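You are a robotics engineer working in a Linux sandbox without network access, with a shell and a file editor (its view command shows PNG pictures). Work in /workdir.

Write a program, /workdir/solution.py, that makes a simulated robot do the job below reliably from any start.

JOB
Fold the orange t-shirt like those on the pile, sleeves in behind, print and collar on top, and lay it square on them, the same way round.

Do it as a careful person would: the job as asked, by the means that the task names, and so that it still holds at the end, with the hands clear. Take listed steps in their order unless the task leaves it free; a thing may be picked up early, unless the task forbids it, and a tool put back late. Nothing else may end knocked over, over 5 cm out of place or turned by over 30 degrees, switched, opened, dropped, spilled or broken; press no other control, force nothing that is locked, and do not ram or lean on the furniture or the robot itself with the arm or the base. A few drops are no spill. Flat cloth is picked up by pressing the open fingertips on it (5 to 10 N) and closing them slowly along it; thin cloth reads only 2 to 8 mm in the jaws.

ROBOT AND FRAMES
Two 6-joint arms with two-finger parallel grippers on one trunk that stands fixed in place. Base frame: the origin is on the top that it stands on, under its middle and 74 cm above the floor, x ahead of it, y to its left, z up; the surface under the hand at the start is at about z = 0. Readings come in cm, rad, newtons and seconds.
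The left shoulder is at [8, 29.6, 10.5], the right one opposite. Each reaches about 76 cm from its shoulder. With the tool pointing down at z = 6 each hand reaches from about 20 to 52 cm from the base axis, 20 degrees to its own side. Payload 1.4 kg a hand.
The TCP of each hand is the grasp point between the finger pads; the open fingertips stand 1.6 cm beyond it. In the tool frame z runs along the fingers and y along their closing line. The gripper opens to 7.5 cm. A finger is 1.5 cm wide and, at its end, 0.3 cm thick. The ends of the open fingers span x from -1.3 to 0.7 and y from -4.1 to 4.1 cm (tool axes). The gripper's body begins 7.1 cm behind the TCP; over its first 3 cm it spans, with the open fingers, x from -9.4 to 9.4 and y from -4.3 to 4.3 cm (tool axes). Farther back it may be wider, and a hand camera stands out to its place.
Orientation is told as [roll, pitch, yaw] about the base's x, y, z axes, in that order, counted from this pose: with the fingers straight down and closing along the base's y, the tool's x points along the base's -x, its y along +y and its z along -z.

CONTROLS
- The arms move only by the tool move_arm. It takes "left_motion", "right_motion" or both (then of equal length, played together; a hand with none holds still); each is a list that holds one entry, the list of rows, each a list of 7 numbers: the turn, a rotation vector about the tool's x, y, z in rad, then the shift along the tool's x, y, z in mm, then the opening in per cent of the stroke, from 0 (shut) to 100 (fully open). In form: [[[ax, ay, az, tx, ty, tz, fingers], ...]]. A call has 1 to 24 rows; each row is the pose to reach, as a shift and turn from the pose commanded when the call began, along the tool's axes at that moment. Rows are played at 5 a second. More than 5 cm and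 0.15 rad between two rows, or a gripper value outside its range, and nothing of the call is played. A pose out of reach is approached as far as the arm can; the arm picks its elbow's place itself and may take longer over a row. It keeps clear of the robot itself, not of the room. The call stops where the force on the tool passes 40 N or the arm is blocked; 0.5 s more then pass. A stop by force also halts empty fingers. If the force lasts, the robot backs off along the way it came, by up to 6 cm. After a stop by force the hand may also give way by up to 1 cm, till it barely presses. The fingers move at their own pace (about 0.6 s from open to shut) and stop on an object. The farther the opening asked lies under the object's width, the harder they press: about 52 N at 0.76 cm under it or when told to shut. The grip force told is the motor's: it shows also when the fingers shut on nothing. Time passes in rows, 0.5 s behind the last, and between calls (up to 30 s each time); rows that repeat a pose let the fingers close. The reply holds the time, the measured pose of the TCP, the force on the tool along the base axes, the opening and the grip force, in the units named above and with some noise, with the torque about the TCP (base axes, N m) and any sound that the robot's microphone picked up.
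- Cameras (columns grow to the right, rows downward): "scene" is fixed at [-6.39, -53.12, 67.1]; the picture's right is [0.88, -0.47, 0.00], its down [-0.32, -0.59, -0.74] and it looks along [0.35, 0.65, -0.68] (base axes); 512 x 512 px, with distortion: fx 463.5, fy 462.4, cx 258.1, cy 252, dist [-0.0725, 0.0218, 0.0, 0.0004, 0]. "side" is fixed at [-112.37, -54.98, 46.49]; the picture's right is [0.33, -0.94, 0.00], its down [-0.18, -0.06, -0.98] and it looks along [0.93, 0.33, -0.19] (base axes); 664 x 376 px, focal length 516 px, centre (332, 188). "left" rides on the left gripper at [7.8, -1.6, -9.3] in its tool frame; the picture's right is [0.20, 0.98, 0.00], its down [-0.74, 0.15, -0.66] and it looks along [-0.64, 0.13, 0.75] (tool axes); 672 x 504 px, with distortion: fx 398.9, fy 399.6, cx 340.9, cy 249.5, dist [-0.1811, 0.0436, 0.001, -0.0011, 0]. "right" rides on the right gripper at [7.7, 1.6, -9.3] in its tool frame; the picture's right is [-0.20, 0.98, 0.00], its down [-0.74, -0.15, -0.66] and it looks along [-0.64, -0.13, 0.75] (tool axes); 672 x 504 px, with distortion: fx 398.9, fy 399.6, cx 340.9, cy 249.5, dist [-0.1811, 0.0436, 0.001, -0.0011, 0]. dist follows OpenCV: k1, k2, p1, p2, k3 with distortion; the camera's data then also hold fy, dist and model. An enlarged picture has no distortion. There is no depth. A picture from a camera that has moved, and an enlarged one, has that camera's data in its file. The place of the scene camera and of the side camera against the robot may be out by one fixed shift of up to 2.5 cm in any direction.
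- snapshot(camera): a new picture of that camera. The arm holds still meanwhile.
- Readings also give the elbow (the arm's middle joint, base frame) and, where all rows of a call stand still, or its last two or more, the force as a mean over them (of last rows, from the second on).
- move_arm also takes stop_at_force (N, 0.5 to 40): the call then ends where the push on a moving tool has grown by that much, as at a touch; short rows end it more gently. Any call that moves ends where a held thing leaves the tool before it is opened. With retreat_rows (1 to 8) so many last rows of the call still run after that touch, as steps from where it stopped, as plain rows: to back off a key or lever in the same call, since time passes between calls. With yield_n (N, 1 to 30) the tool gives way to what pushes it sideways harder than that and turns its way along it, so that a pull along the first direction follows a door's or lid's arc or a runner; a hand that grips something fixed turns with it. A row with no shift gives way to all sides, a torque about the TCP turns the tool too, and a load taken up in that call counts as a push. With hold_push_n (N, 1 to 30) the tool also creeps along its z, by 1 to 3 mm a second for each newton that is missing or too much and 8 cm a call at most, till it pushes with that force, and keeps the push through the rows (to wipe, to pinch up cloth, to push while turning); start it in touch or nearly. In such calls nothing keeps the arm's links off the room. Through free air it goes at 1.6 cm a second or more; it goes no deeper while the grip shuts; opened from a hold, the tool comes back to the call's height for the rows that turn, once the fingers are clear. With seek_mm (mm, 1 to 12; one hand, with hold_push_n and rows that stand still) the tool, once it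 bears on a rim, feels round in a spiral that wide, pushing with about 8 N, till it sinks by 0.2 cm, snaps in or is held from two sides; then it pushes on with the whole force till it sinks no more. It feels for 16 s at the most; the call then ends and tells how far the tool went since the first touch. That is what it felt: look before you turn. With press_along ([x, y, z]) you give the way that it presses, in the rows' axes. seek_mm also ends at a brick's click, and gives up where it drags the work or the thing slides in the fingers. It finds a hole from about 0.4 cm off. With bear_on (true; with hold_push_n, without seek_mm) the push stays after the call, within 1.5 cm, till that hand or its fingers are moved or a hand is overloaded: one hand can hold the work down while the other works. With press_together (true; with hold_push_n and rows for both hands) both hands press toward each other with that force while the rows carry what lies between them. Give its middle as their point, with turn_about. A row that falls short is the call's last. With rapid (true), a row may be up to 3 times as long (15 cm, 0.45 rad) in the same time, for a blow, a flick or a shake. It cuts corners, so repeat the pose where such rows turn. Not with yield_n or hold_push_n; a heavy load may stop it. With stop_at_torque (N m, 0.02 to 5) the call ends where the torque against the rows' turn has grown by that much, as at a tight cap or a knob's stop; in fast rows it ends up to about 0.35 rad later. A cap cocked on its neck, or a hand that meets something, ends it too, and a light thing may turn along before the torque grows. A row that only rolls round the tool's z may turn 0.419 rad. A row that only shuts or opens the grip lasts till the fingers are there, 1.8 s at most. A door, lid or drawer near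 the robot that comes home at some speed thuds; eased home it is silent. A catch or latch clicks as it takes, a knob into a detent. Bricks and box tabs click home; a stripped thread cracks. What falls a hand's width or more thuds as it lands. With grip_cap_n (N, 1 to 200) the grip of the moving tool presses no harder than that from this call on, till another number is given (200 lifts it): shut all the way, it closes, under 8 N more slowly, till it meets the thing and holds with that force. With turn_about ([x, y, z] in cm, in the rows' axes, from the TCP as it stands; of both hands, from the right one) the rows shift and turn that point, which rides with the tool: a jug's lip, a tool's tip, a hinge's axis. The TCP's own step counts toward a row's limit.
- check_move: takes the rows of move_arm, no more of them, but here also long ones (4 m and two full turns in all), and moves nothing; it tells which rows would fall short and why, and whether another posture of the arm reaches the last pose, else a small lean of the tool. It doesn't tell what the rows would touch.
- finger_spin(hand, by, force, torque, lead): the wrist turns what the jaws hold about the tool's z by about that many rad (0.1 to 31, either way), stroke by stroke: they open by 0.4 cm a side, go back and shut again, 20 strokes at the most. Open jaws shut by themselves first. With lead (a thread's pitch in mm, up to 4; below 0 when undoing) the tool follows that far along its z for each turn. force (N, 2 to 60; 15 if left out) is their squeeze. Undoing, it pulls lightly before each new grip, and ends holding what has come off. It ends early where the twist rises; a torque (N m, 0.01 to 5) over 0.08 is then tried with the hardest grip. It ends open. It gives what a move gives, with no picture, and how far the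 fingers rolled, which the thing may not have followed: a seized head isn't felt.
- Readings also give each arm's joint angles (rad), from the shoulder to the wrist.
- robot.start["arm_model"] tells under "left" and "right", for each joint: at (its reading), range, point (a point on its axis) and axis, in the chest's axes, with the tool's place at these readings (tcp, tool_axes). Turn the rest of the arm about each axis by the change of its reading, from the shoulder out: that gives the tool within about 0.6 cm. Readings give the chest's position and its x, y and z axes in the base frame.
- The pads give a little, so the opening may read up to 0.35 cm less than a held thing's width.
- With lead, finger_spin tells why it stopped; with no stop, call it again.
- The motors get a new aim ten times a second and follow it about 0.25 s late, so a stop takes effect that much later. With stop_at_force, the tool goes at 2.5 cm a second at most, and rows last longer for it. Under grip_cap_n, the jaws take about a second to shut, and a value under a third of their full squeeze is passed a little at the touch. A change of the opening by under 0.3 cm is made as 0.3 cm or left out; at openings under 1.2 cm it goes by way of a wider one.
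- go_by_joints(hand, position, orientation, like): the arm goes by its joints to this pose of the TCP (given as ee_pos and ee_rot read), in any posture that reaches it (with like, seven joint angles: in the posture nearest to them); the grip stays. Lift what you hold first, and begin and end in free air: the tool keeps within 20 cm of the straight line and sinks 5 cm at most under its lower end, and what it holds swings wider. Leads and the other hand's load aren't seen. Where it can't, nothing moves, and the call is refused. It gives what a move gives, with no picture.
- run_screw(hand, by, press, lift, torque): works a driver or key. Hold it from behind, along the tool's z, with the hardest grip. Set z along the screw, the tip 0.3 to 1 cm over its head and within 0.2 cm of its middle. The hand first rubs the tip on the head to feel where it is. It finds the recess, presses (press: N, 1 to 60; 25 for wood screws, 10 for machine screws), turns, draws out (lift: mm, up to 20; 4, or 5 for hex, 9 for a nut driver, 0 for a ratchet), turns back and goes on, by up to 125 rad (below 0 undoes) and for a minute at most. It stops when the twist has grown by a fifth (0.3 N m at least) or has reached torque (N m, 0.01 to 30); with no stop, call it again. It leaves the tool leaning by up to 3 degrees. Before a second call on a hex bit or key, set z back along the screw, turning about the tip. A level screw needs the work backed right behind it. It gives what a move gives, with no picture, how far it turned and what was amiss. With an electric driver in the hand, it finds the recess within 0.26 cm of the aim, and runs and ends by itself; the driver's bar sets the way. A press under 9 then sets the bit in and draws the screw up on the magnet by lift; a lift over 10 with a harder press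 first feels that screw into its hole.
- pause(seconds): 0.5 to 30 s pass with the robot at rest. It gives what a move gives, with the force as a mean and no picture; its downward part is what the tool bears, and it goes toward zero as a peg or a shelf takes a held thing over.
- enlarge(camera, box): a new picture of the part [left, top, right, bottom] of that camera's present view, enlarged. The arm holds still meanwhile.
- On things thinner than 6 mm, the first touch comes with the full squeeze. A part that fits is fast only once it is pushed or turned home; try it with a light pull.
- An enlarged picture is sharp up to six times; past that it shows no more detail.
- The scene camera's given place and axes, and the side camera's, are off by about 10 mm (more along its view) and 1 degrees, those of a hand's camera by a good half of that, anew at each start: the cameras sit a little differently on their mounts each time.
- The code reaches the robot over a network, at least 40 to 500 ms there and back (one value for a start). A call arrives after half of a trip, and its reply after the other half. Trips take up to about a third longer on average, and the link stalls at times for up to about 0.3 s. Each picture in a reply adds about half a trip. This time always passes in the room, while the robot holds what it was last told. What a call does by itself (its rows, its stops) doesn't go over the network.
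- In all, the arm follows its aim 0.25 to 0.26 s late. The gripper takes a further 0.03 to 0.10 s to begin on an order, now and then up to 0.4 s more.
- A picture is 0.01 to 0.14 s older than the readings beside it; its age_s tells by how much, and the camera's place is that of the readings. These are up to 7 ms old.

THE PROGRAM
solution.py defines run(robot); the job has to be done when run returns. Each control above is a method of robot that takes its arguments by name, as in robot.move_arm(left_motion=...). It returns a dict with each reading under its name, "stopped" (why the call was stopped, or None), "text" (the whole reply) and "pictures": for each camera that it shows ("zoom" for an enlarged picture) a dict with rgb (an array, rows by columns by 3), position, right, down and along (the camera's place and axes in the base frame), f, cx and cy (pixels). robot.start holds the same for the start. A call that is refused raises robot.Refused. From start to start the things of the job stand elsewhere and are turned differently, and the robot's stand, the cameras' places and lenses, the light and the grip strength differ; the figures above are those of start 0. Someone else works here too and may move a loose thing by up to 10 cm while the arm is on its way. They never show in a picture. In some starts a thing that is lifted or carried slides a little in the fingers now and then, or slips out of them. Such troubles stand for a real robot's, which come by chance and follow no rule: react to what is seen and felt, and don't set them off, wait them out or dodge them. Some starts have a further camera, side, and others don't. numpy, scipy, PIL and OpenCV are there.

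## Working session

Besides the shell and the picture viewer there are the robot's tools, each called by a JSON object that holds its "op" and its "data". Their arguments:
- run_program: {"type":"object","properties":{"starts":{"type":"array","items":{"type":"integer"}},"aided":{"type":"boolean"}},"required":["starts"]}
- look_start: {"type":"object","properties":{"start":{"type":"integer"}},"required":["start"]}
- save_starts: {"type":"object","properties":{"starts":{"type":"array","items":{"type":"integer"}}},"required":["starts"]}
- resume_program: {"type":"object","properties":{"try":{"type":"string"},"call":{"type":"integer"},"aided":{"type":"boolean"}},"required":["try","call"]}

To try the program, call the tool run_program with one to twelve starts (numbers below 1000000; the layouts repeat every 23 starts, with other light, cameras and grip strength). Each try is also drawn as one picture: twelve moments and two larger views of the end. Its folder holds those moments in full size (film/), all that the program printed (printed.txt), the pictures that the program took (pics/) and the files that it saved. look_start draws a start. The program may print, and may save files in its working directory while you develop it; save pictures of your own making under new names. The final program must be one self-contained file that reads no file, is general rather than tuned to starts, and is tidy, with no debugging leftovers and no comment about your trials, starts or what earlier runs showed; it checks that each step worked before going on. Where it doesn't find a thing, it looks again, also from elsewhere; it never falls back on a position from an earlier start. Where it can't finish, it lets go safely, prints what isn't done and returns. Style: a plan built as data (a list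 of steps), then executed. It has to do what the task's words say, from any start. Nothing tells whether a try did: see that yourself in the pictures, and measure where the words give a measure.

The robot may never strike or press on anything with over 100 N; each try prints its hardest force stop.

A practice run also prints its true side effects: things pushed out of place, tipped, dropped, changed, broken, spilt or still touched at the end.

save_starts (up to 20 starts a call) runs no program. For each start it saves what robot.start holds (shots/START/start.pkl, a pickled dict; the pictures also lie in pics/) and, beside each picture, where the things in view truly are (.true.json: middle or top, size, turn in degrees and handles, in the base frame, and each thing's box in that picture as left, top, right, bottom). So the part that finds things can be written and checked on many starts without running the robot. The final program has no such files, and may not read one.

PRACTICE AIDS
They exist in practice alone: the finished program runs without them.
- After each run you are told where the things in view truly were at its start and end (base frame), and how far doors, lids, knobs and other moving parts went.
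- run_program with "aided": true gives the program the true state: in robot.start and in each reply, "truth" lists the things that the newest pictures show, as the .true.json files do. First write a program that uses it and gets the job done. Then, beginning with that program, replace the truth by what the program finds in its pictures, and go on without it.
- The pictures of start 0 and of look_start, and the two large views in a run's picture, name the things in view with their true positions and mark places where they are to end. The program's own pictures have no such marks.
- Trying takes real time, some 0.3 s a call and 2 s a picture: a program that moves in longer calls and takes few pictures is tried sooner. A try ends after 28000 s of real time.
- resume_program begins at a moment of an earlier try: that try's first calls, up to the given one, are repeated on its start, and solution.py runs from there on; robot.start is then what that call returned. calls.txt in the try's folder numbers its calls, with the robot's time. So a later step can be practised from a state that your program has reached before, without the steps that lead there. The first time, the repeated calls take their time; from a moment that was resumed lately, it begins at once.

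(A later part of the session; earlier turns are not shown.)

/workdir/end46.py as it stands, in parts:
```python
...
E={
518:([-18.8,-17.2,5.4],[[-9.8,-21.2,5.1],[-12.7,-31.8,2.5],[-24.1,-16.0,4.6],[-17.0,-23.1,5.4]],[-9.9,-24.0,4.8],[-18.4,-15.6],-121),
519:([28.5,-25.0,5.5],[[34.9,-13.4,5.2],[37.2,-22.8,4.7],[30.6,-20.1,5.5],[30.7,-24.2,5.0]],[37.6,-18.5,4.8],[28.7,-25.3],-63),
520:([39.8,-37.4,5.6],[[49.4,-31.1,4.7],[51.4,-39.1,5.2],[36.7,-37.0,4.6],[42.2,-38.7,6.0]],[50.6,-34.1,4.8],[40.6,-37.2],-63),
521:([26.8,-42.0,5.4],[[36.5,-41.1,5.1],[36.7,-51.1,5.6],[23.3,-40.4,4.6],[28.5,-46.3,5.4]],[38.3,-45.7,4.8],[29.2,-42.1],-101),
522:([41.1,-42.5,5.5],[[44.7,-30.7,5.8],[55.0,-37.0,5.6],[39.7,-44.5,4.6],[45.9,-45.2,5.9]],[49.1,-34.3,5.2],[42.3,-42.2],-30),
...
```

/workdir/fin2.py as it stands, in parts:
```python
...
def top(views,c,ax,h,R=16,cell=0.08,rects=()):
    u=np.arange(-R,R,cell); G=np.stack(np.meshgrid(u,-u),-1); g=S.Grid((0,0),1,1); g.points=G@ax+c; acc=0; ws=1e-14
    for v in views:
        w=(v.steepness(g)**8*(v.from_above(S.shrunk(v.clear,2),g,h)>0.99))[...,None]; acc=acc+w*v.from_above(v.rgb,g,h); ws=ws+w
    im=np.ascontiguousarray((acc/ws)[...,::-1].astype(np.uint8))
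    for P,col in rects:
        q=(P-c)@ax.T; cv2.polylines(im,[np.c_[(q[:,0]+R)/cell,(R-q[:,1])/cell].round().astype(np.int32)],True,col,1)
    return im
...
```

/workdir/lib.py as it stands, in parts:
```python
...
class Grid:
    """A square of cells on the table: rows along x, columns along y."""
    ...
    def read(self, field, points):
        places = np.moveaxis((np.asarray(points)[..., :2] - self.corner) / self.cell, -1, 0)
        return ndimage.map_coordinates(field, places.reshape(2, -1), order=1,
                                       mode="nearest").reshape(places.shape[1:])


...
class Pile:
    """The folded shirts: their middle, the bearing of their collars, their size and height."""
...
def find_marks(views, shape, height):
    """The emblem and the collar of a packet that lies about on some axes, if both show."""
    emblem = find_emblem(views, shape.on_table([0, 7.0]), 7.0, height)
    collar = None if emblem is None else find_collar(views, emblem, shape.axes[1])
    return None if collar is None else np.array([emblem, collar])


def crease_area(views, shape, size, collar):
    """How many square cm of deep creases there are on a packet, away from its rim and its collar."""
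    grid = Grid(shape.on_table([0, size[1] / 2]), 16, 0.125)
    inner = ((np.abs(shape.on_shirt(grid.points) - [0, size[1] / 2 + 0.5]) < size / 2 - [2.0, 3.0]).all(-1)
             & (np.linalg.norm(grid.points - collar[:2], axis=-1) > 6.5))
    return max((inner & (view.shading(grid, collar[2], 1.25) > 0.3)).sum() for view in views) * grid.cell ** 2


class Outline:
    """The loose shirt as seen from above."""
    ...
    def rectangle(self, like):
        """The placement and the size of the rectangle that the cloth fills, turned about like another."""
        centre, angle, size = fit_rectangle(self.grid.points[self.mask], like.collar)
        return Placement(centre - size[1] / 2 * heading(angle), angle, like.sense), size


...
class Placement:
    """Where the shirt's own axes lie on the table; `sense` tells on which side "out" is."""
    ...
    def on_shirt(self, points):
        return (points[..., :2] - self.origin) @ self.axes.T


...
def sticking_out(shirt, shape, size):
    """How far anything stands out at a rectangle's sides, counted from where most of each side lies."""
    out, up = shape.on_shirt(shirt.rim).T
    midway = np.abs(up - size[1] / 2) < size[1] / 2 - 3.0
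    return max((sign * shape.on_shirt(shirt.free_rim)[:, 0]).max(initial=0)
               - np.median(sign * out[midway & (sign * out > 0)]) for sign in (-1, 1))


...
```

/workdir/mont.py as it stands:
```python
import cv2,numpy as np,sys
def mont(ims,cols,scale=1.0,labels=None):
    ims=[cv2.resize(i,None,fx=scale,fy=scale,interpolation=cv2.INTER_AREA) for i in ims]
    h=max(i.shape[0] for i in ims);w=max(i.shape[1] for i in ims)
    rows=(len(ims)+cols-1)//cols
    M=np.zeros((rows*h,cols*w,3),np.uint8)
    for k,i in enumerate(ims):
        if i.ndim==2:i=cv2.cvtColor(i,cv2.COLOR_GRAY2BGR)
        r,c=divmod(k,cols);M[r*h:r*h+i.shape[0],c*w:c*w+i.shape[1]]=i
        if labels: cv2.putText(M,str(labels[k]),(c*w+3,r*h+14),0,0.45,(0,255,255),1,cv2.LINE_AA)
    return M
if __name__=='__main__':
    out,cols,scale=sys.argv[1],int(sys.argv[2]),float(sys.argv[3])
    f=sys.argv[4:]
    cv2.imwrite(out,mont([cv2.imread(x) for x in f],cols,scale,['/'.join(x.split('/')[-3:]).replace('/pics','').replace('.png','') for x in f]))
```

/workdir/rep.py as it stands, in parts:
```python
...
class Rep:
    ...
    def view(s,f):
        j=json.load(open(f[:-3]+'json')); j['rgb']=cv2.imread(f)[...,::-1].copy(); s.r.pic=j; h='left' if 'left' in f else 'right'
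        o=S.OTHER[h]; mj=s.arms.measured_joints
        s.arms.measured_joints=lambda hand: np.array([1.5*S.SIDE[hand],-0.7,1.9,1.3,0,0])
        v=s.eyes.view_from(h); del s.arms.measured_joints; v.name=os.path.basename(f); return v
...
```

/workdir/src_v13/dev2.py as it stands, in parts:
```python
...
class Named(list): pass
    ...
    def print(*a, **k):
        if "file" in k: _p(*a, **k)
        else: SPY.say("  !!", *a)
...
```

View /workdir/v/m_a.png

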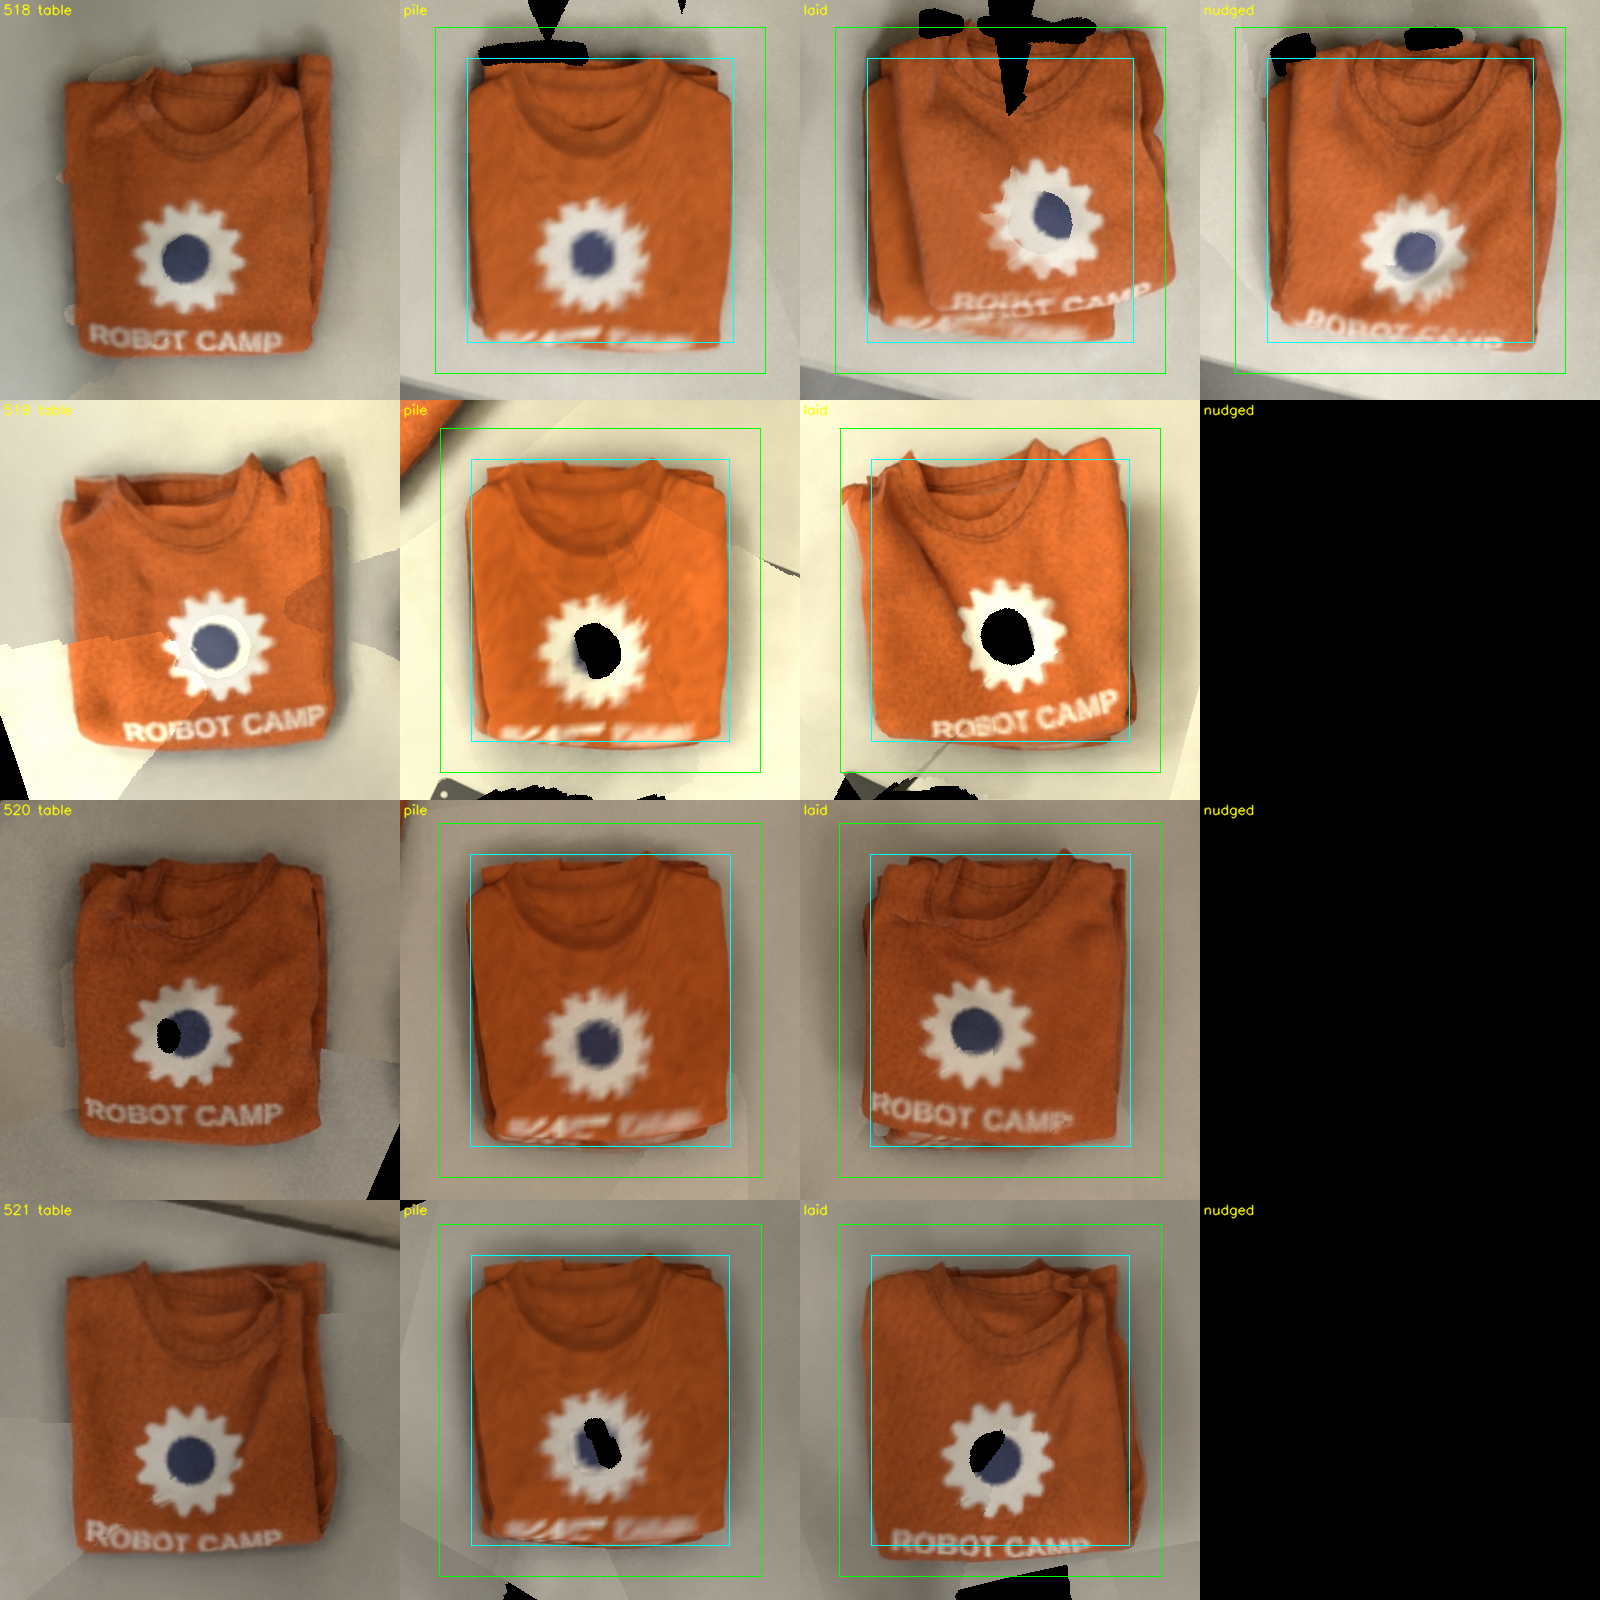

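View /workdir/v/m_b.png

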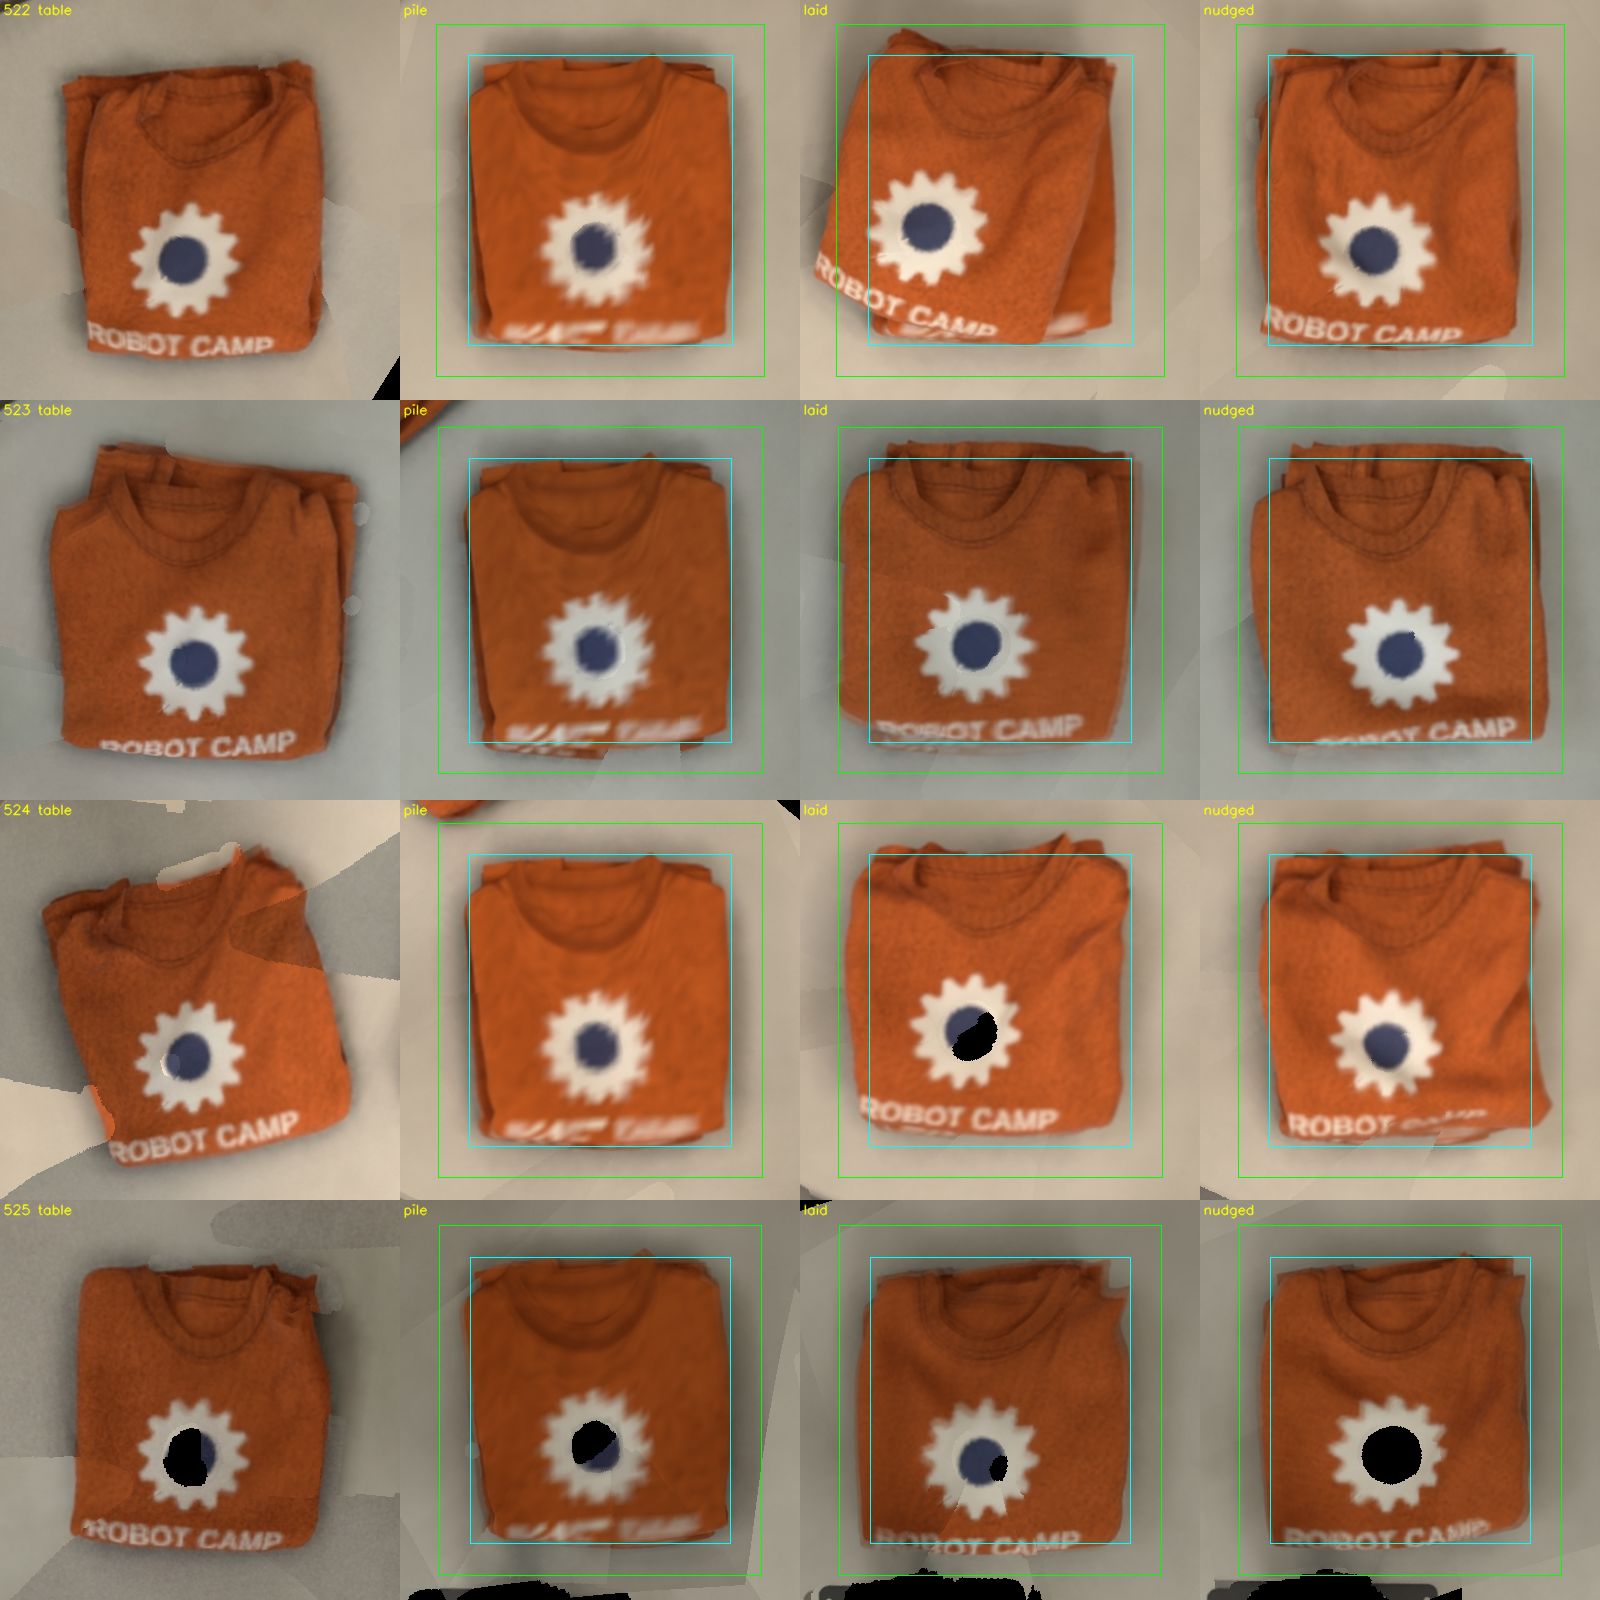

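View /workdir/v/m_c.png

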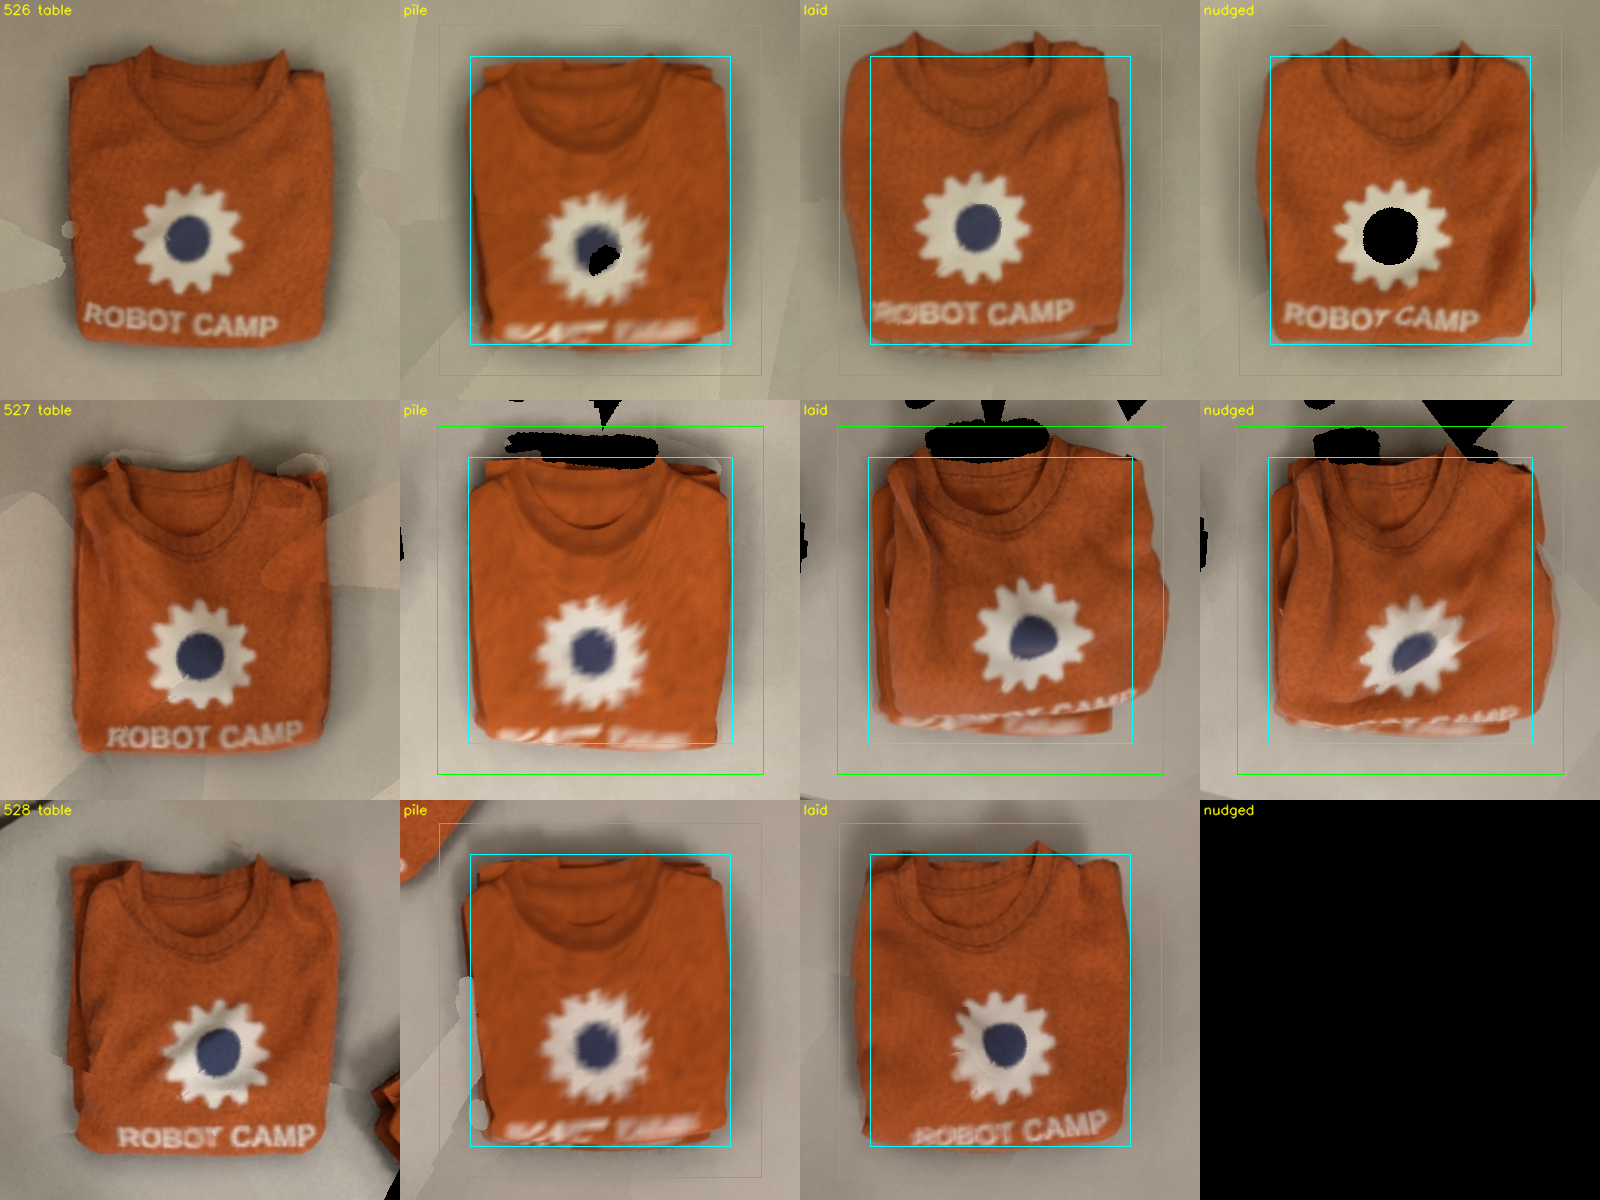

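```bash
cd /workdir && export OMP_NUM_THREADS=1 && cat > back.py <<'EOF'
from fin2 import *
import re
def looks(r):
    """pictures grouped by move: a gap of many calls marks a move"""
    n=[int(os.path.basename(f).split('_')[0]) for f in r.fs]; out=[[]]
    for i in range(24,len(n)):
        if n[i]-n[i-1]>=9: out.append([])
        out[-1].append(r.fs[i])
    return out
def pairs(fs):
    n=[int(os.path.basename(f).split('_')[0]) for f in fs]
    return [f for f,k in zip(fs,n) if k-1 in n or k+1 in n]
def prog(r): return [0]+[int(x) for x in re.findall(r', (\d) of 5',open(r.d+'/printed.txt').read())]
if __name__=='__main__':
  for s in map(int,sys.argv[1:]):
    r=Rep(s); L=looks(r); P=prog(r); print(s,len(L),len(P),''.join(map(str,P)))
    m,c,n,p,y=E[s]; rough=S.Pile(np.array(p),np.radians(y+88),np.array([20.5,22.1]),4.0)
    if len(L)!=len(P): continue
    for k in range(1,len(P)):
        if P[k]<P[k-1]:
            ims=[]
            for j in range(k-3,k+1):
                vs=[r.view(f) for f in pairs(L[j])[:4]]; o=S.Outline(vs,S.Grid((28,0),58,0.25),rough,1.3 if j==k else 0.4)
                ims.append(top(vs,o.centre,np.array([[0,1.],[-1,0]]),1.5,27,0.18))
            for a in np.arange(4)*np.pi/2:
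                sh,size=o.rectangle(S.Placement((0,0),a,-1)); mk=S.find_marks(vs,sh,2.5)
                if mk is not None: print('   ',k,size,'fill %.2f'%(o.area/size.prod()),'stick %.1f'%S.sticking_out(o,sh,size),*sh.on_shirt(mk),'crease %.1f'%S.crease_area(vs,sh,size,mk[1]),'beyond %.1f'%(np.abs(sh.on_shirt(o.free_rim)-[0,size[1]/2])-size/2).max())
            cv2.imwrite('v/b%d_%02d.png'%(s,k),mont(ims,4,1.0,['%d #%d [%d]'%(s,j,P[j]) for j in range(k-3,k+1)]))
EOF
rm -f v/b5*; (python back.py 518 519 520 521 523 >/tmp/a.txt 2>&1 & python back.py 522 524 525 526 527 528 >/tmp/b.txt 2>&1; wait); cat /tmp/a.txt /tmp/b.txt; ls v/b5*
```

```text
518 96 96 000000000000001222300000000000000000000122000000000000000000000000001220000000000000000001223345
    19 [22.5 23.7] fill 0.97 stick 1.1 [-1.9  6.6] [ 1.9 19.8] crease 2.7 beyond 1.2
    42 [20.9 21.8] fill 0.97 stick 0.8 [-0.5  7.7] [-3.6 21. ] crease 5.4 beyond 0.8
    42 [21.8 20.9] fill 0.97 stick 0.9 [3.3 9.9] [ 1.1 24.3] crease 3.2 beyond 0.8
    71 [19.6 23. ] fill 0.97 stick 0.3 [3.  8.5] [ 0.3 21.9] crease 1.8 beyond 0.7
    71 [23.  19.6] fill 0.97 stick 0.8 [-3.   6.8] [ 2.6 17.3] crease 2.3 beyond 0.7
519 49 50 00000120000000012200000000000000000000000000122335
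520 42 42 000000000000000000000000000000000000122335
521 31 31 0000000000000000000000000012235
523 27 27 000000000000122000001223345
    15 [20.5 21.8] fill 0.95 stick 1.0 [3.4 9.2] [ 1.3 22.1] crease 0.1 beyond 0.7
    15 [21.8 20.5] fill 0.95 stick 2.1 [-1.8  6.8] [-2.5 20. ] crease 1.8 beyond 0.7
522 100 100 0000000000000000012200000000000000000000001220000000000012220000000000000000000000000000000001223345
    20 [21.  20.8] fill 0.98 stick 0.7 [2.2 5.4] [ 0.6 18.8] crease 0.2 beyond 1.0
    45 [21.5 21. ] fill 0.99 stick 0.5 [2.5 5.9] [ 1.4 19.8] crease 0.0 beyond 1.6
    60 [23.1 21.7] fill 0.96 stick 1.3 [2.  6.7] [ 4.1 19.5] crease 0.1 beyond 1.3
524 43 43 0000000000000000000120000000000000001223345
525 18 18 000000000012233345
526 32 32 00000001220000000000000001223345
    10 [19.  21.7] fill 0.95 stick 0.7 [-0.4  7.2] [-2.1 21.1] crease 0.0 beyond 0.8
527 66 66 000001223333000000000000000012230000000000000000000000000122333345
    12 [19.9 22.3] fill 0.99 stick 0.8 [-0.2  6.2] [ 0.2 20. ] crease 4.1 beyond 1.1
    12 [22.3 19.9] fill 0.99 stick 1.1 [5.  9.7] [ 5.5 23.5] crease 2.9 beyond 1.1
    32 [19.8 22.7] fill 0.99 stick 1.6 [0.4 8.2] [ 0.8 22.2] crease 0.0 beyond 1.4
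528 26 26 00000000012200000001222335
    12 [19.9 22.2] fill 0.95 stick 0.6 [-0.2  7.3] [-2.5 21.1] crease 3.6 beyond 0.9
    12 [22.2 19.9] fill 0.95 stick 1.6 [3.8 9.8] [-1.5 24.1] crease 4.2 beyond 0.9
    12 [22.2 19.9] fill 0.95 stick 1.6 [-3.8 10.1] [-5.6 21.8] crease 3.3 beyond 0.9
v/b518_19.png
v/b518_42.png
v/b518_71.png
v/b522_20.png
v/b522_45.png
v/b522_60.png
v/b523_15.png
v/b524_21.png
v/b526_10.png
v/b527_12.png
v/b527_32.png
v/b528_12.png
```

```bash
cd /workdir && python - <<'EOF'
import cv2,numpy as np,glob
f=sorted(glob.glob('/workdir/v/b5*'))
for n,L in (('a',f[:6]),('b',f[6:])): cv2.imwrite('/workdir/v/m_%s.png'%n,np.concatenate([cv2.imread(s) for s in L]))
EOF
```

```text
(no output)
```

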